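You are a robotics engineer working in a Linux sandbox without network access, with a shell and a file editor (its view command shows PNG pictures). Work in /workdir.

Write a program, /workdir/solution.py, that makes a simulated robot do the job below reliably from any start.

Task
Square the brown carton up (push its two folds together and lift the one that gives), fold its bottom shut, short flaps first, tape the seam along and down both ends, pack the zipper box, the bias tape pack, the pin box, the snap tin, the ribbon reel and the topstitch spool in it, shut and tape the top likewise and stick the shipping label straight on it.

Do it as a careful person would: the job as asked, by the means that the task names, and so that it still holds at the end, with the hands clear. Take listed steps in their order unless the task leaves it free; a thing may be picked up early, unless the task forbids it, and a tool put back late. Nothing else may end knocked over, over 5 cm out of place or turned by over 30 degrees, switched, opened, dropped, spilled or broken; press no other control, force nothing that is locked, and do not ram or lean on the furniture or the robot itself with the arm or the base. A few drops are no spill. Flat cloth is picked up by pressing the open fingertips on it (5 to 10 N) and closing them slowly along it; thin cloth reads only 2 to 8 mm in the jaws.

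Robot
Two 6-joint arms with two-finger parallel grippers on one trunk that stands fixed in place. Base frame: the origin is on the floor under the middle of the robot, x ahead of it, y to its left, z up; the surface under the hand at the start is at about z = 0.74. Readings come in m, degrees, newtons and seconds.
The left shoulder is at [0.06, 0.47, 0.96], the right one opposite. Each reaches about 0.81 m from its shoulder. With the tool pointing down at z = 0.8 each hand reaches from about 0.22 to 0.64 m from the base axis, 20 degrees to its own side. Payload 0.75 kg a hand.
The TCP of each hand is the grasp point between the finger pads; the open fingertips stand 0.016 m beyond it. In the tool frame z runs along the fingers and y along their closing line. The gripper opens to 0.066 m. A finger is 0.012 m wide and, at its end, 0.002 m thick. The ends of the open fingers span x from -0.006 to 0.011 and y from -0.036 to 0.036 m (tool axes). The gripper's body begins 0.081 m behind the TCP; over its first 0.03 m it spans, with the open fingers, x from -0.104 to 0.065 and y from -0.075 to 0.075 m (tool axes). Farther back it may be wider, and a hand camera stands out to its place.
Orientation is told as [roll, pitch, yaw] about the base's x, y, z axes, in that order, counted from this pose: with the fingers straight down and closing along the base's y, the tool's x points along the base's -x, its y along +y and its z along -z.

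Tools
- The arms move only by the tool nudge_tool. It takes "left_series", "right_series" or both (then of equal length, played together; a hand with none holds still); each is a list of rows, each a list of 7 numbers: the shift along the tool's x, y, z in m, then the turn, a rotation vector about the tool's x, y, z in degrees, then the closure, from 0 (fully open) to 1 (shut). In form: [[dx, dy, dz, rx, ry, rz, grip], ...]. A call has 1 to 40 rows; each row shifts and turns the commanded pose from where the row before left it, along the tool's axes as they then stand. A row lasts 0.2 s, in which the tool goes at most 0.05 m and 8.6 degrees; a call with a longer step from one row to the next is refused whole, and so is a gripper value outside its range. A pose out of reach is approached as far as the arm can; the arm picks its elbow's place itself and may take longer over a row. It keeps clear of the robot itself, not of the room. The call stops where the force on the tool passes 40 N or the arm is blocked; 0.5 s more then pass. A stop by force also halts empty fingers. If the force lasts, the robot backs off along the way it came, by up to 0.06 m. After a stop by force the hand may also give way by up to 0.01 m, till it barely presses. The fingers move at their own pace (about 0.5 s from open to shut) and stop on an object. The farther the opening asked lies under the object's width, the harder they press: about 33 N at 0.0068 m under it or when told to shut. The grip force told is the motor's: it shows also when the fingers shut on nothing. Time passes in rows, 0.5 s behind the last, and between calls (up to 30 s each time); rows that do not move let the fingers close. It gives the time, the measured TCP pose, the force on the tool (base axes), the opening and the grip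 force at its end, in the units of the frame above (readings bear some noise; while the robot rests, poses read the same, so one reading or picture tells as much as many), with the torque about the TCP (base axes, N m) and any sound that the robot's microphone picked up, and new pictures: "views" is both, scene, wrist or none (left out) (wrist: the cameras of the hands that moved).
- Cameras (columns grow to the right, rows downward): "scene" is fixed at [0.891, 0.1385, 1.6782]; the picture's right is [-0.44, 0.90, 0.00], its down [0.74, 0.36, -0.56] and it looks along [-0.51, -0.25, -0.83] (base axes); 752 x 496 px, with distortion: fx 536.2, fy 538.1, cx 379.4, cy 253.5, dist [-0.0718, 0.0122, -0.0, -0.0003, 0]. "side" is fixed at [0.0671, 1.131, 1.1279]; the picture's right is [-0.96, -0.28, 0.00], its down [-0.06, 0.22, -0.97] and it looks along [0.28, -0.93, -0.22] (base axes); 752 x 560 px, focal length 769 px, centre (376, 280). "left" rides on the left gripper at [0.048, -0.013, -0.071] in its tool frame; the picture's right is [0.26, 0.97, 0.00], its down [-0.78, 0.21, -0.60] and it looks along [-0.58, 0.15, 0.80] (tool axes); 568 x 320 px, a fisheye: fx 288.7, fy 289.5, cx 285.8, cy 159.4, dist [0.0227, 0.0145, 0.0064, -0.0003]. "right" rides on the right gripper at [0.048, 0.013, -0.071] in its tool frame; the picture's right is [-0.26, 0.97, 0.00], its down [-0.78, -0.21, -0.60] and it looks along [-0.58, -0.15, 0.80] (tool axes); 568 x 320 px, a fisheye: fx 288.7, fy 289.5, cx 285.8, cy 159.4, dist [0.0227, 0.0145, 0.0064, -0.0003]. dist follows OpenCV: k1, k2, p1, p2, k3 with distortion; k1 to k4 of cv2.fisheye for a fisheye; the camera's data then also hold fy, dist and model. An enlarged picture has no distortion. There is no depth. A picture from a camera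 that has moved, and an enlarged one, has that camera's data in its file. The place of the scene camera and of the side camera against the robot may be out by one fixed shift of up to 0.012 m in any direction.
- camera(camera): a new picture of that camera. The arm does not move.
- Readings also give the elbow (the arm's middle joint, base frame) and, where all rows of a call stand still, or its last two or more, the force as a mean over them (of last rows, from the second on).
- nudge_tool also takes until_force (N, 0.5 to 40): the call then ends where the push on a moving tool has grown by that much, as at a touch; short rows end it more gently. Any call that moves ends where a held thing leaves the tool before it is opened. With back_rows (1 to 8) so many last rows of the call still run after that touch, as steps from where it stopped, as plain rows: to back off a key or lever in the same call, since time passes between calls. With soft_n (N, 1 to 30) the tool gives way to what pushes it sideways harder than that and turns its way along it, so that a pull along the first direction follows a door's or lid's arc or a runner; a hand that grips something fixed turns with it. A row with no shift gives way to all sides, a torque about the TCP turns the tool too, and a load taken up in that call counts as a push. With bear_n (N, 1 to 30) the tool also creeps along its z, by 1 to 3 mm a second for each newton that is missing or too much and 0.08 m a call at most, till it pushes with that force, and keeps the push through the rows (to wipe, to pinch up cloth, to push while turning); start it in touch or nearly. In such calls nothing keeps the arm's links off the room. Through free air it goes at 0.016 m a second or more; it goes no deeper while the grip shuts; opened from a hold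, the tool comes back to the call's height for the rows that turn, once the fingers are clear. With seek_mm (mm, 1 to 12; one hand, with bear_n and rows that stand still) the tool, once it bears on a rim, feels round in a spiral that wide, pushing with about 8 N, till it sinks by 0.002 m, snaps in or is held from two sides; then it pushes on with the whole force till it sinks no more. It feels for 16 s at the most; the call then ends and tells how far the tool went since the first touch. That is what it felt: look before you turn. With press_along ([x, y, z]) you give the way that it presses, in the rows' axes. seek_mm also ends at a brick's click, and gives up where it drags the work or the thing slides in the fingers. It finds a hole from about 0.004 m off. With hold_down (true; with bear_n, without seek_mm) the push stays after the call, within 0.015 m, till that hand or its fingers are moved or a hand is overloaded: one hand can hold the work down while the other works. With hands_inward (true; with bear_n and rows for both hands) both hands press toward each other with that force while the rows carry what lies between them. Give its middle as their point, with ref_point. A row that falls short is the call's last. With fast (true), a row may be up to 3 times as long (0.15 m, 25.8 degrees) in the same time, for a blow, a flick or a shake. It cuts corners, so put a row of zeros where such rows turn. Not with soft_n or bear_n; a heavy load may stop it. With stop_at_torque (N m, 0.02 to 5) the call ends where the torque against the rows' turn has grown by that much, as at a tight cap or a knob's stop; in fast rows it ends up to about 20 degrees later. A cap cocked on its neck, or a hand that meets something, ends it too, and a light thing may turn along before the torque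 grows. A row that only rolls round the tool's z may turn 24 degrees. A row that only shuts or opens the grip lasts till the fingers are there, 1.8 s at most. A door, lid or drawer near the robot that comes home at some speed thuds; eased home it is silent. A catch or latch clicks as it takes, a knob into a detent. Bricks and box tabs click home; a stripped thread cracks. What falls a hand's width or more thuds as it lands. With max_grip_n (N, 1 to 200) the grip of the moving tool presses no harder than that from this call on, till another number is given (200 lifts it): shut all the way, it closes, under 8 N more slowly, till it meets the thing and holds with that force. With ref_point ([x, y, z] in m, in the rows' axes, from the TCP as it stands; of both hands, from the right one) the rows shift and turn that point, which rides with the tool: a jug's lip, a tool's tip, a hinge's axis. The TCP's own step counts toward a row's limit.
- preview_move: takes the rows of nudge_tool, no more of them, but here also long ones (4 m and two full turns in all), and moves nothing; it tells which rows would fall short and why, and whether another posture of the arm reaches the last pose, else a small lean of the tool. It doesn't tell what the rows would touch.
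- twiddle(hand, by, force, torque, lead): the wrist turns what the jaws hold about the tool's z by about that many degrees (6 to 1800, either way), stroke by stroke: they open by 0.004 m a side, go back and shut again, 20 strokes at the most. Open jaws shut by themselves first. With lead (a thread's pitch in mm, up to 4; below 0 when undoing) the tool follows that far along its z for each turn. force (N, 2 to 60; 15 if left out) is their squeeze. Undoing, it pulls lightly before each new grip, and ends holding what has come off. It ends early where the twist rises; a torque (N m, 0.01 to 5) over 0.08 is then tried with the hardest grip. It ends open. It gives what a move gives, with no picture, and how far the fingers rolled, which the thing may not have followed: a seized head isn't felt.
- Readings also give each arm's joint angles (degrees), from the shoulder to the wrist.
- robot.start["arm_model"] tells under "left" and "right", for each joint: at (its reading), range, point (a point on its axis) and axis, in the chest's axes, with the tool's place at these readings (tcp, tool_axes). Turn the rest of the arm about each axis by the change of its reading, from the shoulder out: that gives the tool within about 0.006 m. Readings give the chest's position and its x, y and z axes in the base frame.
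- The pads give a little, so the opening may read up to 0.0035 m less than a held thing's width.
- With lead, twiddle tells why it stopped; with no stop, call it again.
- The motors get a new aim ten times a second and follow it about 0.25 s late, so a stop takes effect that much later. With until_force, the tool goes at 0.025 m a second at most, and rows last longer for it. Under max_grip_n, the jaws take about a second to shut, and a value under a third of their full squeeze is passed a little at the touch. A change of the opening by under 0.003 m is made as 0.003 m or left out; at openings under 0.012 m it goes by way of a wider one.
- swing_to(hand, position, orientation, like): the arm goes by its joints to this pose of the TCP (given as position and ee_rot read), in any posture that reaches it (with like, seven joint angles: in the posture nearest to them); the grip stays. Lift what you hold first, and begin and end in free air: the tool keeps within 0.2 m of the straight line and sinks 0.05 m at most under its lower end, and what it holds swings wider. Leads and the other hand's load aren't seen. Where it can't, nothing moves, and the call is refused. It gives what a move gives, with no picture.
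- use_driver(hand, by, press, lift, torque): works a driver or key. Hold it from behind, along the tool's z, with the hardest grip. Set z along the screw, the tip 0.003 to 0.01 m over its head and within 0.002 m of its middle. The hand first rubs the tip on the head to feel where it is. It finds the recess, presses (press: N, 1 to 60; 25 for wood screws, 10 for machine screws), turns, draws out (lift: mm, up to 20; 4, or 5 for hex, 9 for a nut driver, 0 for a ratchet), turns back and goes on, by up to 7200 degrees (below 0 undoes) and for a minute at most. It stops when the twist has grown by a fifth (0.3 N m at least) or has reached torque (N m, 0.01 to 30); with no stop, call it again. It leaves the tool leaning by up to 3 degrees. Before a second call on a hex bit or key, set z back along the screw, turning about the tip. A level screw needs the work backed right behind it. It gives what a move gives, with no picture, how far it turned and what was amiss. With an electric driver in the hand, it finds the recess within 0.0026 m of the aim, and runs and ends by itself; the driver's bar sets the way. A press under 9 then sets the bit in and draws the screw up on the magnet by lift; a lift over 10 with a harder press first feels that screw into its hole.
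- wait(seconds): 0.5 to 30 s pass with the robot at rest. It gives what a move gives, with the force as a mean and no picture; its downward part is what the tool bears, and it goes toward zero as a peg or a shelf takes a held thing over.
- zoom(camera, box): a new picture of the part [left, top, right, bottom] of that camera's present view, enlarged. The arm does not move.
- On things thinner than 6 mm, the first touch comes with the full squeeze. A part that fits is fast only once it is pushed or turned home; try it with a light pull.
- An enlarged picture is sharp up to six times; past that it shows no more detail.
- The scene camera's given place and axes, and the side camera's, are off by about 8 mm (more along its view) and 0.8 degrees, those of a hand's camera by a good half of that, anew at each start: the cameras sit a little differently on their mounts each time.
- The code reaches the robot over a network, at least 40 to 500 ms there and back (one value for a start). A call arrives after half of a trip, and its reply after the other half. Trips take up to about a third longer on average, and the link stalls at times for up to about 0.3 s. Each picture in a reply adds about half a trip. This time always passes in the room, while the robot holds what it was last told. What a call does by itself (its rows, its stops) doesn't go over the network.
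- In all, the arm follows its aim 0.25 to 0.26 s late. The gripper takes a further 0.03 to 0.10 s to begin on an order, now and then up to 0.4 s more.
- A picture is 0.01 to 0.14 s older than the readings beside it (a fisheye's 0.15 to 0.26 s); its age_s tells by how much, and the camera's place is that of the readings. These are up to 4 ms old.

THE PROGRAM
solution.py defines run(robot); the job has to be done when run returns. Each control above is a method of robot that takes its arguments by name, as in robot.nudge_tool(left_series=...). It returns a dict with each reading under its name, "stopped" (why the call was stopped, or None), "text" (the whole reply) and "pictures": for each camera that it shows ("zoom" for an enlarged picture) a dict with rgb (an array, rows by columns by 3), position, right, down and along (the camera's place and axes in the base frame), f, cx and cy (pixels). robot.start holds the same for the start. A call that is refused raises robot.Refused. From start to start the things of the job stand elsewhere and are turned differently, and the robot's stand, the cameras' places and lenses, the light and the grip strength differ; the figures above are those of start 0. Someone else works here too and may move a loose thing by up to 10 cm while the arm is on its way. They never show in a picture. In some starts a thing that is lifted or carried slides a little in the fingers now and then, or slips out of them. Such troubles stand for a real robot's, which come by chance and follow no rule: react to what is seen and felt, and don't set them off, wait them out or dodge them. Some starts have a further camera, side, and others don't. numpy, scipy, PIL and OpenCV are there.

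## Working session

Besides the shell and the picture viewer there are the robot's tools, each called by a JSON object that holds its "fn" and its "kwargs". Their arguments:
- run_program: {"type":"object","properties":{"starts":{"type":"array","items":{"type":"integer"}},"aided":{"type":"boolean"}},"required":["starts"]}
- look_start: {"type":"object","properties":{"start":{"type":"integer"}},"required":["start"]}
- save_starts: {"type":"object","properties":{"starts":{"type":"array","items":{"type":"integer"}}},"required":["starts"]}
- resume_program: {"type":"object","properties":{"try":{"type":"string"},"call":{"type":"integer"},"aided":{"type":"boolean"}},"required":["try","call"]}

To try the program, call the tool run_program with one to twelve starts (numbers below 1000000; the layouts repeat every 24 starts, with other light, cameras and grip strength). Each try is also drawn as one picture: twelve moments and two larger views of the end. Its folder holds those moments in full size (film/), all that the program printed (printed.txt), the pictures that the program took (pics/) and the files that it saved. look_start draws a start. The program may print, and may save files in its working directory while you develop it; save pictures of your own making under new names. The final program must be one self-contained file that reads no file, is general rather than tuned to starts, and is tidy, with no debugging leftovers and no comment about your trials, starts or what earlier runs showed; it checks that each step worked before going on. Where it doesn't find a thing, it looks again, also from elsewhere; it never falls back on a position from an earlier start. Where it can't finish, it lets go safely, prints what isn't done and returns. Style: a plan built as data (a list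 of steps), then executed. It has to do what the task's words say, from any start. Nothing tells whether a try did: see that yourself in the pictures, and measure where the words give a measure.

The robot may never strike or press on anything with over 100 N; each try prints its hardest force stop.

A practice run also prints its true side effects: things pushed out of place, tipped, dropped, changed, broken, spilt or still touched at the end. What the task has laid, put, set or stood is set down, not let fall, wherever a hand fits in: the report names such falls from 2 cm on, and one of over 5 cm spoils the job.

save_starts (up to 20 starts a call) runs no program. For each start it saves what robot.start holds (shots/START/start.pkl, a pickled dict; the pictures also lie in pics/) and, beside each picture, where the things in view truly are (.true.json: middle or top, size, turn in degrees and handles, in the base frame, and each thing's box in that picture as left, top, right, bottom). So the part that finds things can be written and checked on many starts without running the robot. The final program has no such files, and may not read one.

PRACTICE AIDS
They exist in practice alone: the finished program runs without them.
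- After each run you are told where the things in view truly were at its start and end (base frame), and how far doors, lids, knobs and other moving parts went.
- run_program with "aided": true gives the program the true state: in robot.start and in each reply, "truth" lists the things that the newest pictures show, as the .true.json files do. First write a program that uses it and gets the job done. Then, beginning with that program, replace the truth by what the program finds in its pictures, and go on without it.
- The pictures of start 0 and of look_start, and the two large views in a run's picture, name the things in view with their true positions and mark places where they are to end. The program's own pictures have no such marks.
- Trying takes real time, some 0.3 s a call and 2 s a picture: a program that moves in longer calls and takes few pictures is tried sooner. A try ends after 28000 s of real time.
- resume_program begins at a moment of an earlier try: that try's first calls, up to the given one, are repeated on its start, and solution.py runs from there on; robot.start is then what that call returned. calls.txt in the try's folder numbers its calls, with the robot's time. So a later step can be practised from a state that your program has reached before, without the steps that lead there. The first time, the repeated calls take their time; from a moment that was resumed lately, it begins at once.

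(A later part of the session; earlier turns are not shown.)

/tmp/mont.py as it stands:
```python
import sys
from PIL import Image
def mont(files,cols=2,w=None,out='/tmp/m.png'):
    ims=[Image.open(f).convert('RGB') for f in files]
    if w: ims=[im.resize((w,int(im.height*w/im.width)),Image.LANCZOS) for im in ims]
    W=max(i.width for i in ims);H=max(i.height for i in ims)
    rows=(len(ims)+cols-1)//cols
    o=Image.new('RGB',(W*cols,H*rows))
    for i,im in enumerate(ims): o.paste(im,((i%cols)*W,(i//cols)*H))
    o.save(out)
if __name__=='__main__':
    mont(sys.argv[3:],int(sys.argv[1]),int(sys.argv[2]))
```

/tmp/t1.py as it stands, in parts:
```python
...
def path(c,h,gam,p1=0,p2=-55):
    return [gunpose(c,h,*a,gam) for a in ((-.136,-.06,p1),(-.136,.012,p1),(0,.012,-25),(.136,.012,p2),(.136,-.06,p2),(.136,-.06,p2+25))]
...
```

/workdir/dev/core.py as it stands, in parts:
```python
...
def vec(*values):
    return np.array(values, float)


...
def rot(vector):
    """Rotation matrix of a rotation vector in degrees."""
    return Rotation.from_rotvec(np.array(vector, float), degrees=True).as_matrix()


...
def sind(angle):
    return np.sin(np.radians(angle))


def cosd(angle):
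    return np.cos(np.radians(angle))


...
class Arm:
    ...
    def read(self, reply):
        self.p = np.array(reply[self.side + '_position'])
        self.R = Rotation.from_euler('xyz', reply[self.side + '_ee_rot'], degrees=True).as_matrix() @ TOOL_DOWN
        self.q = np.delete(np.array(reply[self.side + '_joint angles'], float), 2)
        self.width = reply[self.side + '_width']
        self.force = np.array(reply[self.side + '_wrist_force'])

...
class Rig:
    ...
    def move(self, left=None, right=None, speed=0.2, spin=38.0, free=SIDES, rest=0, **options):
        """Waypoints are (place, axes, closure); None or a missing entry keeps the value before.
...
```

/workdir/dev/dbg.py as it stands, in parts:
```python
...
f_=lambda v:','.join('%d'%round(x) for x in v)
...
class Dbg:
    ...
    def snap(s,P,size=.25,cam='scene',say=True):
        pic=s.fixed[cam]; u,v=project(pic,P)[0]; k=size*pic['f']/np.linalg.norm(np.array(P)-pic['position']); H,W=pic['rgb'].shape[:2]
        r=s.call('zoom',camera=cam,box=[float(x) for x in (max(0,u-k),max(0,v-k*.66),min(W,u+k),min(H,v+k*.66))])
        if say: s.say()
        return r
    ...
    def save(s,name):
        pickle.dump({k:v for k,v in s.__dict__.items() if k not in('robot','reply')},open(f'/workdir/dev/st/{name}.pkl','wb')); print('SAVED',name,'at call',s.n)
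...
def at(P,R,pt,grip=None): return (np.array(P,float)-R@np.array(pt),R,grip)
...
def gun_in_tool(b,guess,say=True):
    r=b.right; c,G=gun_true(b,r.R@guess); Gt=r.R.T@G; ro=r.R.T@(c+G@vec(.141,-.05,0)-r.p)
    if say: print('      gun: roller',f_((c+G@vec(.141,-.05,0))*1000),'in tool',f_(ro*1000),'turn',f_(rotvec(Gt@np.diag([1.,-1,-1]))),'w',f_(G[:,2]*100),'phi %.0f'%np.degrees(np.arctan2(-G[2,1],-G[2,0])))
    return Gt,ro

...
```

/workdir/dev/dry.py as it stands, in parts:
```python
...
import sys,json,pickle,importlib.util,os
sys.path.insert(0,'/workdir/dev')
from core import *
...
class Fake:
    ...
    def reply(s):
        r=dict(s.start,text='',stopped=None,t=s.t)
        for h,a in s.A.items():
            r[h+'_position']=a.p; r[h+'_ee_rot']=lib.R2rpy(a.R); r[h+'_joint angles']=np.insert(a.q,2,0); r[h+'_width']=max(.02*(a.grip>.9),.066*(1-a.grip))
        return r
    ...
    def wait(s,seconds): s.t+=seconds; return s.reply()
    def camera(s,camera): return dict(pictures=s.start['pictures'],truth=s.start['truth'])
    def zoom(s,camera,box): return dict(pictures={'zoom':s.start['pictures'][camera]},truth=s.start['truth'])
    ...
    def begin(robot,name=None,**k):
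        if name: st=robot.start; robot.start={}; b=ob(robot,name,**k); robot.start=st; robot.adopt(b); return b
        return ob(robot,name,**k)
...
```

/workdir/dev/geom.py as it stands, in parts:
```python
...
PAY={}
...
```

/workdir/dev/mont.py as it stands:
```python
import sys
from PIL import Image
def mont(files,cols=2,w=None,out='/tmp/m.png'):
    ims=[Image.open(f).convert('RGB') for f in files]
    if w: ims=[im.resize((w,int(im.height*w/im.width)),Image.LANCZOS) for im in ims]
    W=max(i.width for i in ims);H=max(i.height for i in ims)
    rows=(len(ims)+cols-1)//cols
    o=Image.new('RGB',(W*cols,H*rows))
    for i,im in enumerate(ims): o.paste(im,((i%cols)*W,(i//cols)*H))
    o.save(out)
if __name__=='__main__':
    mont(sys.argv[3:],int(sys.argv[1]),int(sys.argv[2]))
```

{"fn": "resume_program", "kwargs": {"try": "048_start23", "call": 118, "aided": true}}

```text
start 23: the program ran to its end; ended at 265 s after 11 calls; force stops 0; side effects: parcel back bottom is still touched; parcel gun is still touched; picture: runs/049_start23/film.png
truly, at the start (base frame, m): brown carton middle [0.477, -0.055, 0.742], turned -90.0 degrees; zipper box middle [0.337, 0.163, 0.754], turned -59.0 degrees; brown carton inside top [0.432, -0.055, 0.828], turned -90.0 degrees; bias tape pack middle [0.474, 0.132, 0.751], turned 70.0 degrees; pin box middle [0.558, 0.334, 0.752], turned 9.0 degrees; snap tin middle [0.445, 0.342, 0.755], turned 91.0 degrees; ribbon reel middle [0.467, 0.267, 0.754], turned 104.0 degrees; topstitch spool middle [0.377, 0.316, 0.768], turned 40.0 degrees; shipping label middle [0.672, 0.21, 0.815], turned -90.0 degrees; brown carton left bottom flap middle [0.387, -0.02, 0.749], turned to 0.0 degrees (shut 90.0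, open 0.0); brown carton front bottom flap middle [0.383, -0.055, 0.742], turned to 0.0 degrees (shut 90.0, open 0.0); brown carton back bottom flap middle [0.383, -0.225, 0.752], turned to 0.0 degrees (shut 90.0, open 0.0); brown carton left wall middle [0.477, -0.02, 0.749], turned to 2.0 degrees (shut 90.0, open 0.0); brown carton right bottom flap middle [0.387, -0.26, 0.745], turned to -0.0 degrees (shut 90.0, open 0.0); brown carton back wall middle [0.477, -0.225, 0.752], turned to 178.0 degrees (shut 90.0, open 0.0); brown carton right wall middle [0.477, -0.26, 0.745], turned to 2.0 degrees (shut 90.0, open 0.0)
truly, at the end (base frame, m): brown carton middle [0.399, -0.204, 0.876], turned -37.0 degrees; zipper box middle [0.337, 0.163, 0.754], turned -59.0 degrees; brown carton inside top [0.452, -0.135, 0.921], turned -37.0 degrees; bias tape pack middle [0.472, 0.162, 0.751], turned 80.0 degrees; pin box middle [0.558, 0.334, 0.752], turned 9.0 degrees; snap tin middle [0.445, 0.342, 0.755], turned 91.0 degrees; ribbon reel middle [0.467, 0.267, 0.754], turned 104.0 degrees; topstitch spool middle [0.377, 0.316, 0.768], turned 40.0 degrees; shipping label middle [0.672, 0.21, 0.815], turned -90.0 degrees; brown carton left bottom flap middle [0.391, -0.091, 0.92], turned to 94.7 degrees (shut 90.0, open 0.0); brown carton back bottom flap middle [0.484, -0.105, 0.927], turned to 90.4 degrees (shut 90.0, open 0.0); brown carton front bottom flap middle [0.426, -0.17, 0.927], turned to 90.2 degrees (shut 90.0, open 0.0); red tape gun middle [0.487, -0.163, 1.129], turned -46.0 degrees; brown carton left wall middle [0.358, -0.063, 0.876], turned to 87.7 degrees (shut 90.0, open 0.0); brown carton back wall middle [0.51, -0.07, 0.876], turned to 92.3 degrees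 (shut 90.0, open 0.0); brown carton right bottom flap middle [0.518, -0.184, 0.918], turned to 96.2 degrees (shut 90.0, open 0.0)
truly, parts that move: brown carton left bottom flap turns from 90 (shut) to 0 (open) degrees: 0 at the start, 0 to 94.8 on the way, 94.7 at the end; brown carton front bottom flap turns from 90 (shut) to 0 (open) degrees: 0 at the start, -0.5 to 90.4 on the way, 90.2 at the end; brown carton back bottom flap turns from 90 (shut) to 0 (open) degrees: 0 at the start, -0.2 to 90.4 on the way, 90.4 at the end; brown carton left wall turns from 90 (shut) to 0 (open) degrees: 2 at the start, 2 to 90.1 on the way, 87.7 at the end; brown carton right bottom flap turns from 90 (shut) to 0 (open) degrees: -0 at the start, -0 to 96.3 on the way, 96.2 at the end; brown carton back wall turns from 90 (shut) to 0 (open) degrees: 178 at the start, 89.9 to 178 on the way, 92.3 at the end; brown carton right wall turns from 90 (shut) to 0 (open) degrees: 2 at the start, 2 to 90.1 on the way, 87.7 at the end; brown carton front top flap turns from 90 (shut) to 0 (open) degrees: 0.7 at the start, -0 to 0.7 on the way, -0 at the end
pre roller 161,-1,-66 [119]pre r p=581,-237,868 e=0,-1,-6 r=0,1,0 F=6,1,-5 w=22
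wall roller 137,-2,-66 [120]wall r p=562,-223,868 e=5,-7,-6 r=-1,0,0 F=6,-1,-6 w=22
   [121] T carton(400,-204,876 yaw -37.0 tilt 90) gun(579,-236,1015 yaw -39.0 tilt 90)  bb=90 fb=89 lb=94 lw=87 rb=96
      gun: roller 562,-223,867 in tool 201,34,4 turn -1,2,-3 w -62,-79,0 phi -11
up roller 135,0,-10 [122]up r p=561,-220,924 e=5,-4,-5 r=-1,0,0 F=2,-2,-7 w=22
   [123] T carton(400,-204,876 yaw -37.0 tilt 90) gun(581,-235,1071 yaw -39.0 tilt 90)  bb=90 fb=89 lb=94 lw=87 rb=96
      gun: roller 564,-221,923 in tool 201,32,4 turn 0,2,-3 w -63,-78,0 phi -11
   NOTE 124 heard: rip, rip
top roller 22,3,8 [124]top r p=474,-148,942 e=3,2,6 r=0,-1,0 F=4,2,0 w=22
   [125] T carton(399,-204,876 yaw -37.0 tilt 90) gun(485,-164,1089 yaw -40.0 tilt 89)  bb=90 fb=90 lb=94 lw=87 rb=96
      gun: roller 469,-155,941 in tool 201,34,-6 turn -3,4,-2 w -59,-81,2 phi -12
SAVED top1 at call 126
lift roller 20,2,47 [127]lift r p=472,-148,981 e=0,0,0 r=0,0,0 F=1,0,-7 w=22
   [128] T carton(399,-204,876 yaw -37.0 tilt 90) gun(487,-163,1129 yaw -46.0 tilt 88)  bb=90 fb=90 lb=94 lw=87 rb=96
      gun: roller 468,-155,981 in tool 200,32,-5 turn -2,4,-2 w -60,-80,3 phi -12
```

```bash
cd /workdir; d=$(ls -d runs/*/ | tail -1); python3 dev/mont.py 2 700 $(ls $d/pics/*.png | tail -6)
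```

```text
(no output)
```

View /tmp/m.png

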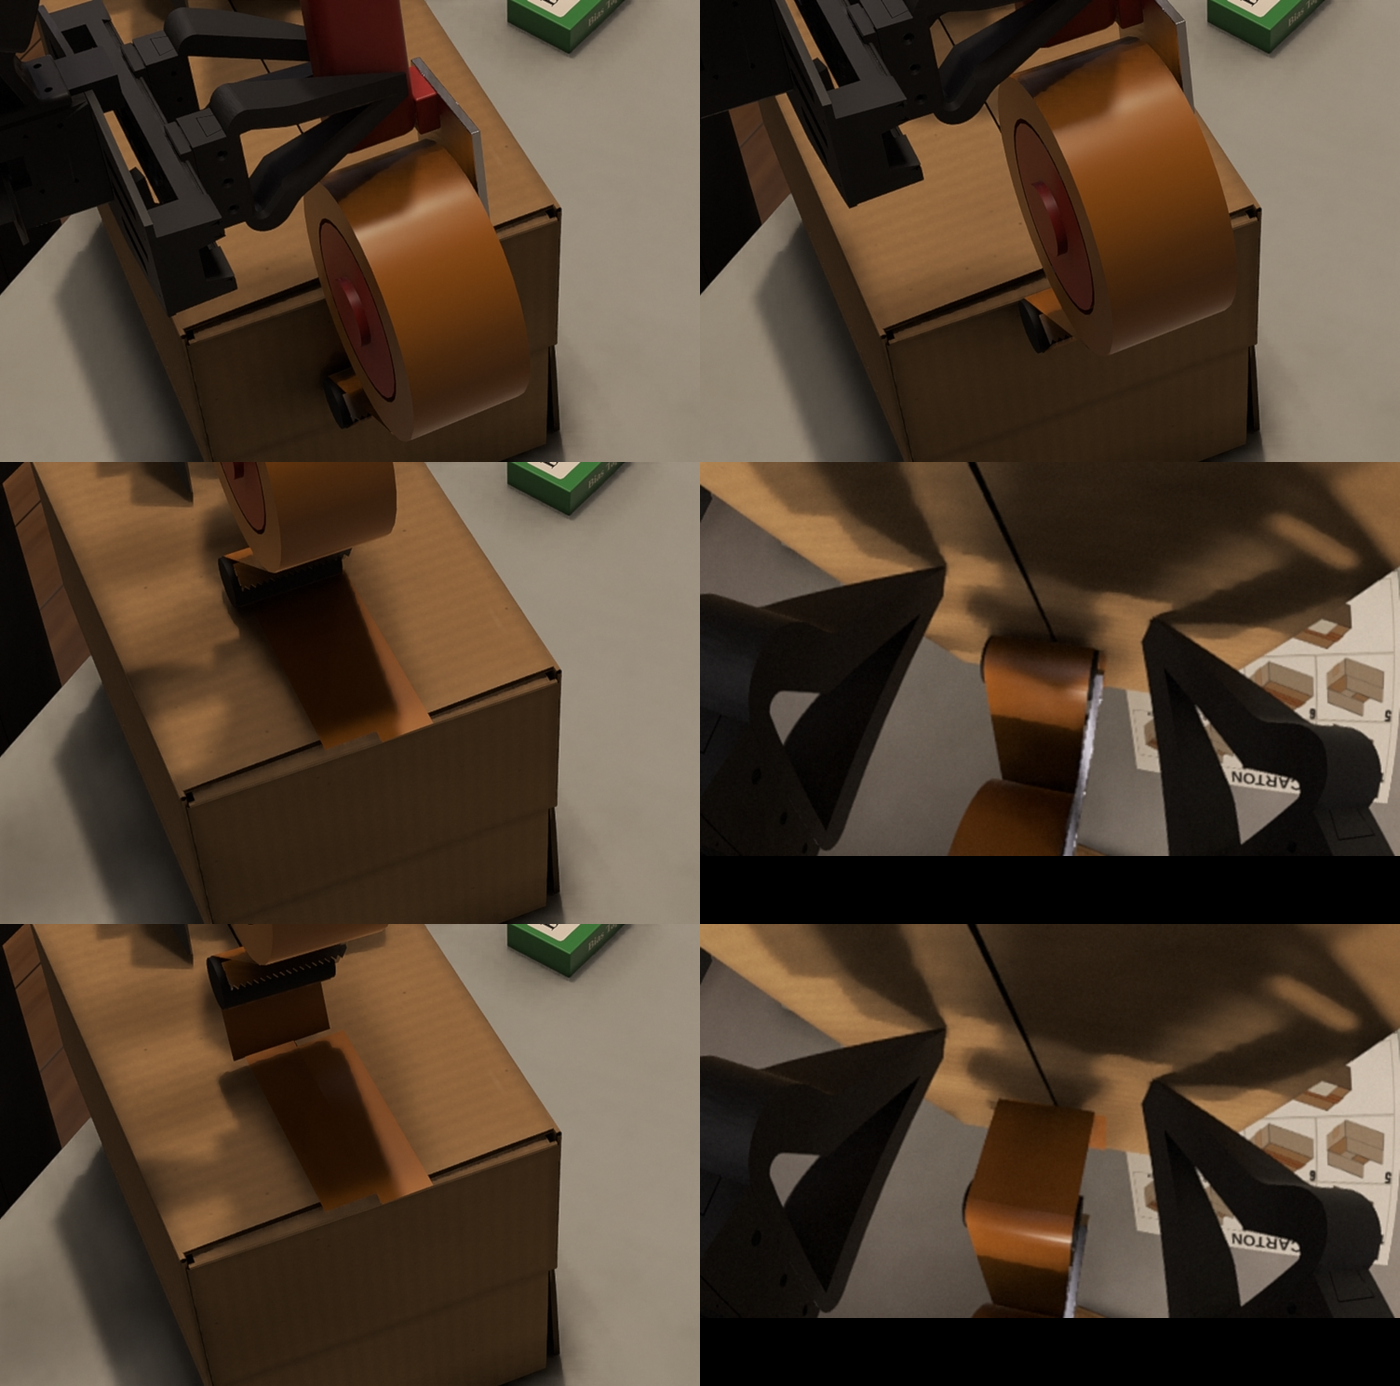

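```bash
cd /workdir
cat > solution.py <<'EOF'
import sys
sys.path.insert(0,'/workdir/dev')
from dbg import *
tip=vec(0,0,.016); H=50
GRIP=vec(-.05,-.017,-.005); ROLLER=vec(.141,-.05,0); NOSE=vec(.153,-.05,-.029); GT=np.diag([1.,-1,-1]); UP=rot(Z*-90)@rot(Y*90)
def run(robot):
    b=begin(robot,'gunup'); L,Rr=b.left,b.right; Rr.weight=.6
    geom.PAY['right']=(geom.GUN-GRIP)@GT
    C=rot(Z*-38); c=vec(.455,-.137,.934)
    def ro(x,z,phi=-10): return at(c+C@vec(x,0,z),C@rot(Y*phi)@UP@b.Gt.T,b.ro)
    def rep(t,cam=True):
        print(t,'roller',f_(C.T@(Rr.p+Rr.R@b.ro-c)*1000),end=' '); b.rep('right',t,None,b.ro,q=True)
        if cam: b.snap(c+C@vec(.12,0,-.02),.12); gun_in_tool(b,b.Gt)
    for phi,d in ((-5,.014),(10,.008),(22,.008),(34,.008),(45,.008)):
        b.move(right=ro(.155,-.055,phi),speed=.1,free=())
        b.move(right=[ro(.137-d,-.055,phi),ro(.137-d,-.01,phi)],speed=.04,free=()); txt=b.reply['text']; rep(str(phi))
        if 'rip' in txt.replace('grip',''): break
    print({k:v for k,v in b.reply.items() if k not in('text','pictures','truth') and not k.startswith(('left','right','chest'))})
    b.move(right=[ro(.124+.005*cosd(a),-.004+.007*sind(a),phi) for a in (30,60,90)]+[ro(.09,.002,phi/2),ro(.02,.002,-12)],speed=.04,free=()); rep('top')
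    b.c,b.C=c,C; b.save('top1')
EOF
python3 dev/dry.py 23 2>&1 | grep -v gun: | tail -12
```

```text
{'stopped': None, 't': 21.599999999999998, 'arm_model': {'left': {'at': [39.9, 4.8, 0.0, 83.48, -0.01, 92.36, 39.77], 'range': [[-175.0, 175.0], [-104.0, 70.0], [0.0, 0.0], [2.0, 178.0], [-175.0, 175.0], [-105.0, 126.0], [-175.0, 175.0]], 'point': [[0.06, 0.47, -0.048], [0.06, 0.47, 0.0], [0.06, 0.47, 0.0], [0.1248, 0.4158, 0.294], [0.2782, 0.2876, 0.2999], [0.3549, 0.2235, 0.3029], [0.354, 0.2242, 0.1982]], 'axis': [[0.0, 0.0, -1.0], [0.6414, 0.7672, 0.0], [0.0, 0.0, 0.0], [0.6414, 0.7672, 0.0], [-0.7669, 0.6411, -0.0299], [0.6414, 0.7672, 0.0001], [0.0086, -0.0073, 0.9999]], 'slides': [False, False, False, False, False, False, False], 'tcp': [0.3532, 0.2249, 0.1032], 'tool_axes': [[-1.0, 0.0015, 0.0078], [0.0015, 1.0, 0.0073], [-0.0078, 0.0073, -0.9999]]}, 'right': {'at': [60.78, 19.14, 0.0, 61.45, 0.09, 100.1, 60.69], 'range': [[-175.0, 175.0], [-104.0, 70.0], [0.0, 0.0], [2.0, 178.0], [-175.0, 175.0], [-105.0, 126.0], [-175.0, 175.0]], 'point': [[0.06, -0.47, -0.0481], [0.06, -0.47, 0.0], [0.06, -0.47, 0.0], [0.1355, -0.3351, 0.2639], [0.2318, -0.1629, 0.2966], [0.2799, -0.0767, 0.313], [0.2792, -0.0778, 0.2082]], 'axis': [[0.0, 0.0, 1.0], [-0.8728, 0.4881, 0.0], [0.0, 0.0, 0.0], [-0.8728, 0.4881, 0.0], [0.4816, 0.861, 0.1635], [-0.8729, 0.4879, 0.0016], [-0.0072, -0.0097, -0.9999]], 'slides': [False, False, False, False, False, False, False], 'tcp': [0.2786, -0.0787, 0.1132], 'tool_axes': [[-1.0, -0.001, 0.0064], [-0.0011, 1.0, -0.0097], [-0.0064, -0.0097, -0.9999]]}}}
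dry ok, t=31
```

{"fn": "resume_program", "kwargs": {"try": "048_start23", "call": 118, "aided": true}}

```text
start 23: the program ran to its end; ended at 286 s after 18 calls; force stops 0; side effects: parcel back bottom is still touched; parcel gun is still touched; picture: runs/050_start23/film.png
truly, at the start (base frame, m): brown carton middle [0.477, -0.055, 0.742], turned -90.0 degrees; zipper box middle [0.337, 0.163, 0.754], turned -59.0 degrees; brown carton inside top [0.432, -0.055, 0.828], turned -90.0 degrees; bias tape pack middle [0.474, 0.132, 0.751], turned 70.0 degrees; pin box middle [0.558, 0.334, 0.752], turned 9.0 degrees; snap tin middle [0.445, 0.342, 0.755], turned 91.0 degrees; ribbon reel middle [0.467, 0.267, 0.754], turned 104.0 degrees; topstitch spool middle [0.377, 0.316, 0.768], turned 40.0 degrees; shipping label middle [0.672, 0.21, 0.815], turned -90.0 degrees; brown carton left bottom flap middle [0.387, -0.02, 0.749], turned to 0.0 degrees (shut 90.0, open 0.0); brown carton front bottom flap middle [0.383, -0.055, 0.742], turned to 0.0 degrees (shut 90.0, open 0.0); brown carton back bottom flap middle [0.383, -0.225, 0.752], turned to 0.0 degrees (shut 90.0, open 0.0); brown carton left wall middle [0.477, -0.02, 0.749], turned to 2.0 degrees (shut 90.0, open 0.0); brown carton right bottom flap middle [0.387, -0.26, 0.745], turned to -0.0 degrees (shut 90.0, open 0.0); brown carton back wall middle [0.477, -0.225, 0.752], turned to 178.0 degrees (shut 90.0, open 0.0); brown carton right wall middle [0.477, -0.26, 0.745], turned to 2.0 degrees (shut 90.0, open 0.0)
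truly, at the end (base frame, m): brown carton middle [0.399, -0.204, 0.876], turned -37.0 degrees; zipper box middle [0.337, 0.163, 0.754], turned -59.0 degrees; brown carton inside top [0.452, -0.135, 0.921], turned -37.0 degrees; bias tape pack middle [0.472, 0.162, 0.751], turned 80.0 degrees; pin box middle [0.558, 0.334, 0.752], turned 9.0 degrees; snap tin middle [0.445, 0.342, 0.755], turned 91.0 degrees; ribbon reel middle [0.467, 0.267, 0.754], turned 104.0 degrees; topstitch spool middle [0.377, 0.316, 0.768], turned 40.0 degrees; shipping label middle [0.672, 0.21, 0.815], turned -90.0 degrees; brown carton left bottom flap middle [0.391, -0.091, 0.92], turned to 94.7 degrees (shut 90.0, open 0.0); brown carton back bottom flap middle [0.484, -0.105, 0.927], turned to 90.4 degrees (shut 90.0, open 0.0); brown carton front bottom flap middle [0.426, -0.17, 0.927], turned to 90.4 degrees (shut 90.0, open 0.0); red tape gun middle [0.485, -0.164, 1.089], turned -40.0 degrees; brown carton left wall middle [0.358, -0.063, 0.876], turned to 87.7 degrees (shut 90.0, open 0.0); brown carton back wall middle [0.51, -0.07, 0.876], turned to 92.3 degrees (shut 90.0, open 0.0); brown carton right bottom flap middle [0.518, -0.184, 0.918], turned to 96.2 degrees (shut 90.0, open 0.0)
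truly, parts that move: brown carton left bottom flap turns from 90 (shut) to 0 (open) degrees: 0 at the start, 0 to 94.7 on the way, 94.7 at the end; brown carton front bottom flap turns from 90 (shut) to 0 (open) degrees: 0 at the start, 0 to 90.4 on the way, 90.4 at the end; brown carton back bottom flap turns from 90 (shut) to 0 (open) degrees: 0 at the start, 0 to 90.4 on the way, 90.4 at the end; brown carton left wall turns from 90 (shut) to 0 (open) degrees: 2 at the start, 2 to 87.7 on the way, 87.7 at the end; brown carton right bottom flap turns from 90 (shut) to 0 (open) degrees: -0 at the start, -0 to 96.2 on the way, 96.2 at the end; brown carton back wall turns from 90 (shut) to 0 (open) degrees: 178 at the start, 92.3 to 178 on the way, 92.3 at the end; brown carton right wall turns from 90 (shut) to 0 (open) degrees: 2 at the start, 2 to 2 on the way, 2 at the end
-5 roller 133,-1,-16 [120]-5 r p=560,-220,918 e=8,-7,-6 r=-1,-1,0 F=2,-1,-8 w=22 q=11,12,103,-61,-47,48
   [121] T carton(400,-204,876 yaw -37.0 tilt 90) gun(588,-241,1063 yaw -41.0 tilt 90)  bb=90 fb=89 lb=94 lw=87 rb=96
      gun: roller 563,-220,917 in tool 202,31,5 turn 0,2,-3 w -63,-77,0 phi -7
10 roller 133,1,-17 [123]10 r p=560,-218,917 e=3,-2,-7 r=-1,0,0 F=1,-1,-7 w=22 q=6,19,95,-66,-50,69
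   [124] T carton(399,-204,876 yaw -37.0 tilt 90) gun(621,-264,1045 yaw 146.0 tilt 89)  bb=90 fb=89 lb=94 lw=87 rb=96
      gun: roller 551,-247,914 in tool 200,23,-25 turn -23,7,-2 w -27,-96,2 phi 9
22 roller 132,0,-17 [126]22 r p=559,-218,917 e=2,-2,-7 r=0,0,0 F=1,-2,-6 w=22 q=3,25,89,-68,-53,82
   [127] T carton(399,-204,876 yaw -37.0 tilt 90) gun(641,-281,1024 yaw 144.0 tilt 89)  bb=90 fb=89 lb=94 lw=87 rb=96
      gun: roller 563,-222,911 in tool 204,26,3 turn 0,2,-3 w -62,-78,2 phi 21
34 roller 132,-1,-18 [129]34 r p=559,-219,916 e=2,-2,-8 r=-1,0,0 F=2,-1,-7 w=22 q=0,32,84,-70,-55,94
   [130] T carton(399,-204,876 yaw -37.0 tilt 90) gun(657,-294,998 yaw 144.0 tilt 89)  bb=90 fb=89 lb=94 lw=87 rb=96
      gun: roller 561,-223,908 in tool 204,26,1 turn -1,3,-2 w -60,-80,2 phi 34
45 roller 132,0,-19 [132]45 r p=560,-218,915 e=3,-2,-9 r=-1,0,0 F=2,-1,-6 w=22 q=-1,38,79,-70,-56,104
   [133] T carton(399,-204,876 yaw -37.0 tilt 90) gun(669,-302,971 yaw 143.0 tilt 88)  bb=90 fb=89 lb=94 lw=87 rb=96
      gun: roller 564,-219,905 in tool 204,25,5 turn 1,2,-2 w -63,-77,3 phi 44
{'stopped': None, 't': 275.1}
   NOTE 134 heard: rip, rip, rip
top roller 22,4,9 [135]top r p=475,-148,943 e=4,1,7 r=0,-1,0 F=4,0,0 w=22 q=29,-2,117,-42,-36,27
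   [136] T carton(399,-204,876 yaw -37.0 tilt 90) gun(486,-164,1089 yaw -40.0 tilt 89)  bb=90 fb=90 lb=94 lw=87 rb=96
      gun: roller 471,-156,940 in tool 203,32,-6 turn -3,4,-3 w -59,-81,2 phi -13
SAVED top1 at call 136
```

```bash
cd /workdir; d=$(ls -d runs/*/ | tail -1); python3 dev/mont.py 2 700 $(ls $d/pics/*.png | tail -4)
```

```text
(no output)
```

View /tmp/m.png

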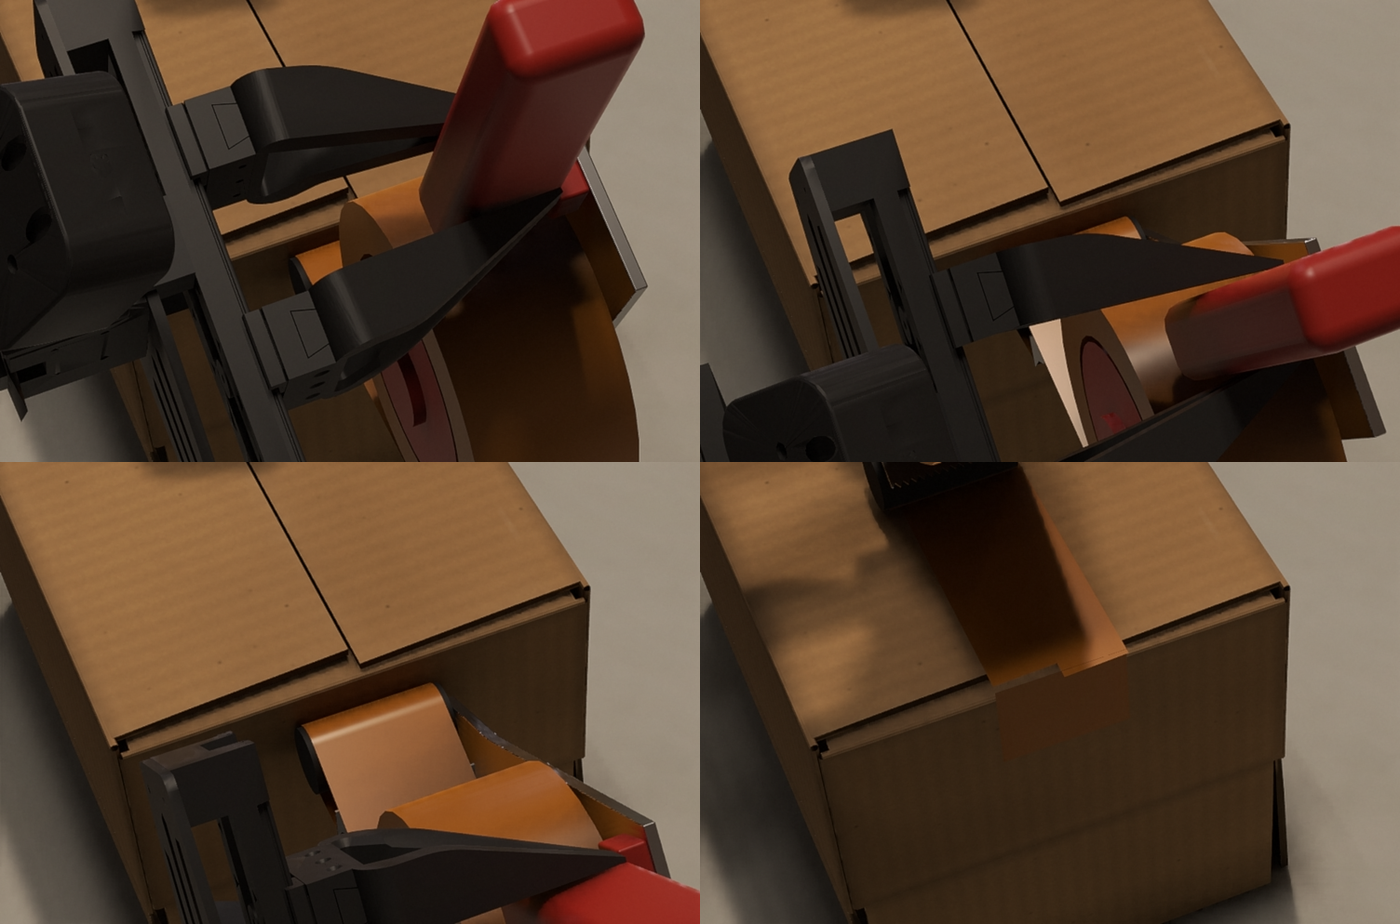

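```bash
cd /workdir; python3 - <<'EOF'
s=open('solution.py').read()
a=s.index("    for phi,d in")
s=s[:a]+'''    b.ro=vec(.203,.028,.003)
    for phi,d in ((-3,.012),(8,.012),(18,.012),(28,.012)):
        b.move(right=ro(.155,-.055,phi),speed=.1,free=())
        b.move(right=[ro(.137-d,-.055,phi),ro(.137-d,-.02,phi)],speed=.04,free=()); rep(str(phi),False)
        b.move(right=ro(.16,-.0,phi),speed=.1,free=()); b.move(right=ro(.16,.04,-5),speed=.1,free=()); b.snap(c+C@vec(.12,0,-.02),.12,say=False)
'''
open('solution.py','w').write(s)
EOF
python3 dev/dry.py 23 2>&1 | grep -v gun: | tail -12
```

```text
-3 roller 119,-14,-49 8 roller 119,-12,-47 18 roller 120,-11,-47 28 roller 120,-10,-46 dry ok, t=30
```

{"fn": "resume_program", "kwargs": {"try": "048_start23", "call": 118, "aided": true}}

```text
start 23: the program ran to its end; ended at 284 s after 20 calls; force stops 0; side effects: parcel back bottom is still touched; parcel front bottom is still touched; parcel gun is still touched; picture: runs/051_start23/film.png
truly, at the start (base frame, m): brown carton middle [0.477, -0.055, 0.742], turned -90.0 degrees; zipper box middle [0.337, 0.163, 0.754], turned -59.0 degrees; brown carton inside top [0.432, -0.055, 0.828], turned -90.0 degrees; bias tape pack middle [0.474, 0.132, 0.751], turned 70.0 degrees; pin box middle [0.558, 0.334, 0.752], turned 9.0 degrees; snap tin middle [0.445, 0.342, 0.755], turned 91.0 degrees; ribbon reel middle [0.467, 0.267, 0.754], turned 104.0 degrees; topstitch spool middle [0.377, 0.316, 0.768], turned 40.0 degrees; shipping label middle [0.672, 0.21, 0.815], turned -90.0 degrees; brown carton left bottom flap middle [0.387, -0.02, 0.749], turned to 0.0 degrees (shut 90.0, open 0.0); brown carton front bottom flap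 middle [0.383, -0.055, 0.742], turned to 0.0 degrees (shut 90.0, open 0.0); brown carton back bottom flap middle [0.383, -0.225, 0.752], turned to 0.0 degrees (shut 90.0, open 0.0); brown carton left wall middle [0.477, -0.02, 0.749], turned to 2.0 degrees (shut 90.0, open 0.0); brown carton right bottom flap middle [0.387, -0.26, 0.745], turned to -0.0 degrees (shut 90.0, open 0.0); brown carton back wall middle [0.477, -0.225, 0.752], turned to 178.0 degrees (shut 90.0, open 0.0); brown carton right wall middle [0.477, -0.26, 0.745], turned to 2.0 degrees (shut 90.0, open 0.0)
truly, at the end (base frame, m): brown carton middle [0.399, -0.205, 0.876], turned -37.0 degrees; zipper box middle [0.337, 0.163, 0.754], turned -59.0 degrees; brown carton inside top [0.452, -0.135, 0.921], turned -37.0 degrees; bias tape pack middle [0.472, 0.162, 0.751], turned 80.0 degrees; pin box middle [0.558, 0.334, 0.752], turned 9.0 degrees; snap tin middle [0.445, 0.342, 0.755], turned 91.0 degrees; ribbon reel middle [0.467, 0.267, 0.754], turned 104.0 degrees; topstitch spool middle [0.377, 0.316, 0.768], turned 40.0 degrees; shipping label middle [0.672, 0.21, 0.815], turned -90.0 degrees; brown carton left bottom flap middle [0.391, -0.091, 0.92], turned to 94.7 degrees (shut 90.0, open 0.0); brown carton back bottom flap middle [0.484, -0.105, 0.927], turned to 90.4 degrees (shut 90.0, open 0.0); brown carton front bottom flap middle [0.426, -0.17, 0.927], turned to 89.4 degrees (shut 90.0, open 0.0); red tape gun middle [0.611, -0.255, 1.113], turned -39.0 degrees; brown carton left wall middle [0.358, -0.064, 0.876], turned to 87.7 degrees (shut 90.0, open 0.0); brown carton back wall middle [0.51, -0.07, 0.876], turned to 92.3 degrees (shut 90.0, open 0.0); brown carton right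 bottom flap middle [0.518, -0.184, 0.918], turned to 96.2 degrees (shut 90.0, open 0.0)
truly, parts that move: brown carton left bottom flap turns from 90 (shut) to 0 (open) degrees: 0 at the start, 0 to 94.7 on the way, 94.7 at the end; brown carton front bottom flap turns from 90 (shut) to 0 (open) degrees: 0 at the start, 0 to 89.4 on the way, 89.4 at the end; brown carton back bottom flap turns from 90 (shut) to 0 (open) degrees: 0 at the start, 0 to 90.4 on the way, 90.4 at the end; brown carton left wall turns from 90 (shut) to 0 (open) degrees: 2 at the start, 2 to 87.7 on the way, 87.7 at the end; brown carton right bottom flap turns from 90 (shut) to 0 (open) degrees: -0 at the start, -0 to 96.2 on the way, 96.2 at the end; brown carton back wall turns from 90 (shut) to 0 (open) degrees: 178 at the start, 92.3 to 178 on the way, 92.3 at the end; brown carton right wall turns from 90 (shut) to 0 (open) degrees: 2 at the start, 2 to 2 on the way, 2 at the end
-3 roller 138,-2,-25 [120]-3 r p=563,-224,909 e=9,-10,-5 r=-2,-1,-1 F=2,-2,-8 w=22 q=11,12,104,-61,-47,49
8 roller 137,-2,-28 [125]8 r p=562,-223,906 e=8,-9,-8 r=-2,-1,0 F=2,-3,-6 w=22 q=7,18,98,-64,-50,63
18 roller 136,-1,-28 [130]18 r p=562,-221,906 e=8,-7,-8 r=-1,-1,0 F=3,-2,-7 w=22 q=4,23,93,-66,-52,75
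28 roller 135,-2,-30 [135]28 r p=560,-222,904 e=7,-8,-10 r=-2,-1,0 F=2,-2,-7 w=22 q=2,28,88,-68,-54,85
```

```bash
cd /workdir; d=$(ls -d runs/*/ | tail -1); python3 dev/mont.py 2 600 $(ls $d/pics/*.png | tail -4)
```

```text
(no output)
```

View /tmp/m.png

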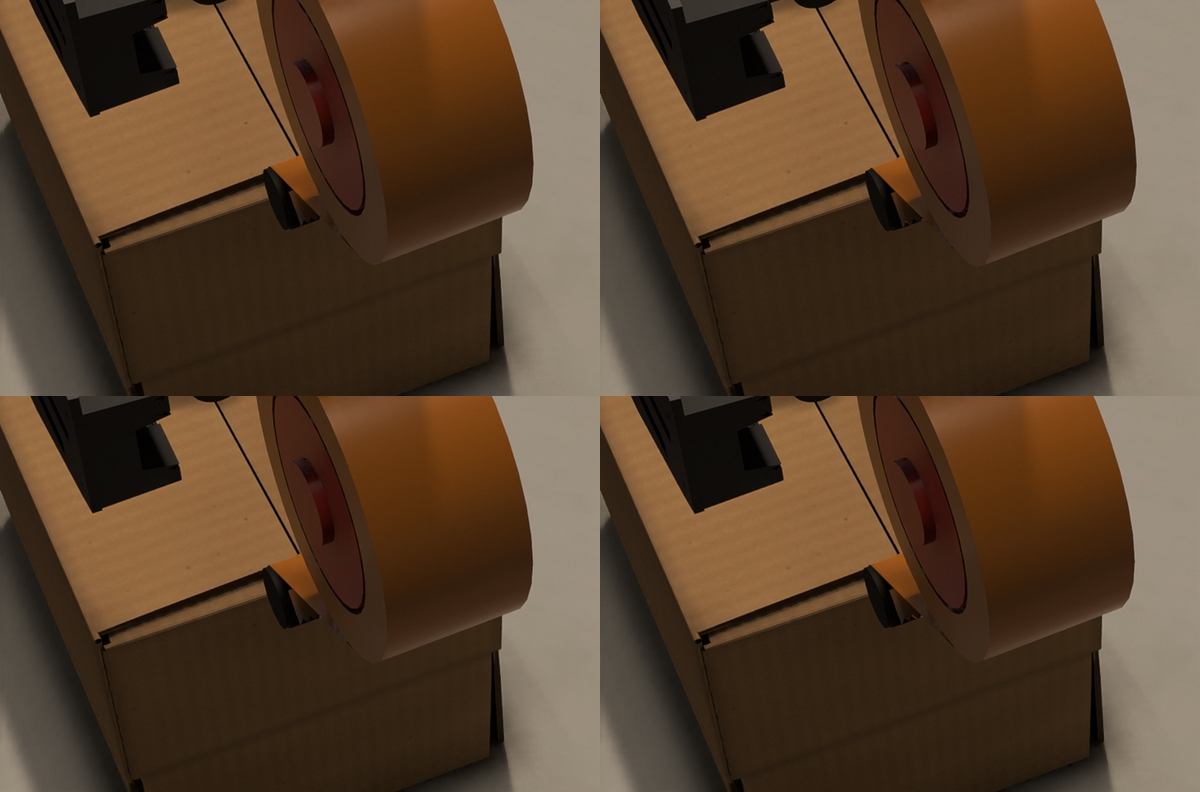

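```bash
cd /workdir
sed -i 's/for phi,d in ((-3,.012),(8,.012),(18,.012),(28,.012)):/for phi,d in ((18,.026),(36,.012),(45,.012),(45,.024)):/' solution.py; sed -i 's/b.move(right=ro(.16,.04,-5),speed=.1,free=())/b.move(right=ro(.16,.06,-12),speed=.1,free=())/' solution.py
```

```text
(no output)
```

{"fn": "resume_program", "kwargs": {"try": "048_start23", "call": 118, "aided": true}}

```text
start 23: the program ran to its end; ended at 284 s after 20 calls; force stops 0; side effects: parcel back bottom is still touched; parcel front bottom is still touched; parcel gun is still touched; picture: runs/052_start23/film.png
truly, at the start (base frame, m): brown carton middle [0.477, -0.055, 0.742], turned -90.0 degrees; zipper box middle [0.337, 0.163, 0.754], turned -59.0 degrees; brown carton inside top [0.432, -0.055, 0.828], turned -90.0 degrees; bias tape pack middle [0.474, 0.132, 0.751], turned 70.0 degrees; pin box middle [0.558, 0.334, 0.752], turned 9.0 degrees; snap tin middle [0.445, 0.342, 0.755], turned 91.0 degrees; ribbon reel middle [0.467, 0.267, 0.754], turned 104.0 degrees; topstitch spool middle [0.377, 0.316, 0.768], turned 40.0 degrees; shipping label middle [0.672, 0.21, 0.815], turned -90.0 degrees; brown carton left bottom flap middle [0.387, -0.02, 0.749], turned to 0.0 degrees (shut 90.0, open 0.0); brown carton front bottom flap middle [0.383, -0.055, 0.742], turned to 0.0 degrees (shut 90.0, open 0.0); brown carton back bottom flap middle [0.383, -0.225, 0.752], turned to 0.0 degrees (shut 90.0, open 0.0); brown carton left wall middle [0.477, -0.02, 0.749], turned to 2.0 degrees (shut 90.0, open 0.0); brown carton right bottom flap middle [0.387, -0.26, 0.745], turned to -0.0 degrees (shut 90.0, open 0.0); brown carton back wall middle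 [0.477, -0.225, 0.752], turned to 178.0 degrees (shut 90.0, open 0.0); brown carton right wall middle [0.477, -0.26, 0.745], turned to 2.0 degrees (shut 90.0, open 0.0)
truly, at the end (base frame, m): brown carton middle [0.401, -0.206, 0.876], turned -37.0 degrees; zipper box middle [0.337, 0.163, 0.754], turned -59.0 degrees; brown carton inside top [0.453, -0.136, 0.921], turned -37.0 degrees; bias tape pack middle [0.472, 0.162, 0.751], turned 80.0 degrees; pin box middle [0.558, 0.334, 0.752], turned 9.0 degrees; snap tin middle [0.445, 0.342, 0.755], turned 91.0 degrees; ribbon reel middle [0.467, 0.267, 0.754], turned 104.0 degrees; topstitch spool middle [0.377, 0.316, 0.768], turned 40.0 degrees; shipping label middle [0.672, 0.21, 0.815], turned -90.0 degrees; brown carton left bottom flap middle [0.392, -0.092, 0.92], turned to 94.7 degrees (shut 90.0, open 0.0); brown carton back bottom flap middle [0.485, -0.105, 0.933], turned to 81.7 degrees (shut 90.0, open 0.0); brown carton front bottom flap middle [0.427, -0.171, 0.933], turned to 82.2 degrees (shut 90.0, open 0.0); red tape gun middle [0.677, -0.307, 0.956], turned 143.0 degrees; brown carton left wall middle [0.359, -0.065, 0.876], turned to 87.7 degrees (shut 90.0, open 0.0); brown carton back wall middle [0.511, -0.071, 0.876], turned to 92.3 degrees (shut 90.0, open 0.0); brown carton right bottom flap middle [0.52, -0.185, 0.919], turned to 96.2 degrees (shut 90.0, open 0.0)
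truly, parts that move: brown carton left bottom flap turns from 90 (shut) to 0 (open) degrees: 0 at the start, 0 to 94.7 on the way, 94.7 at the end; brown carton front bottom flap turns from 90 (shut) to 0 (open) degrees: 0 at the start, 0 to 89.4 on the way, 82.2 at the end; brown carton back bottom flap turns from 90 (shut) to 0 (open) degrees: 0 at the start, 0 to 90.4 on the way, 81.7 at the end; brown carton left wall turns from 90 (shut) to 0 (open) degrees: 2 at the start, 2 to 87.7 on the way, 87.7 at the end; brown carton right bottom flap turns from 90 (shut) to 0 (open) degrees: -0 at the start, -0 to 96.2 on the way, 96.2 at the end; brown carton back wall turns from 90 (shut) to 0 (open) degrees: 178 at the start, 92.3 to 178 on the way, 92.3 at the end; brown carton right wall turns from 90 (shut) to 0 (open) degrees: 2 at the start, 2 to 2 on the way, 2 at the end
18 roller 123,-2,-30 [120]18 r p=551,-214,904 e=9,-9,-10 r=-2,-1,0 F=2,-2,-8 w=23 q=5,21,96,-64,-52,72
36 roller 135,-2,-32 [125]36 r p=560,-222,902 e=7,-8,-12 r=-2,-1,0 F=2,-3,-6 w=22 q=0,32,85,-69,-55,93
   STOP 127 stopped in row 5 (right hand): the arm was blocked; the commanded pose is now the measured one
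45 roller 135,2,-14 [130]45 r p=563,-219,920 e=9,-5,6 r=0,-2,0 F=3,-1,-7 w=22 q=-2,36,80,-68,-57,101
   STOP 132 stopped in row 4 (right hand): the arm was blocked; the commanded pose is now the measured one
   NOTE 135 heard: rip
45 roller 125,1,-13 [135]45 r p=554,-213,921 e=10,-6,7 r=0,-2,-1 F=3,-1,-8 w=23 q=-1,34,83,-67,-57,100
   STOP 137 stopped in row 5 (right hand): the arm was blocked; the commanded pose is now the measured one
```

```bash
cd /workdir; d=$(ls -d runs/*/ | tail -1); python3 dev/mont.py 2 600 $(ls $d/pics/*.png | tail -4)
```

```text
(no output)
```

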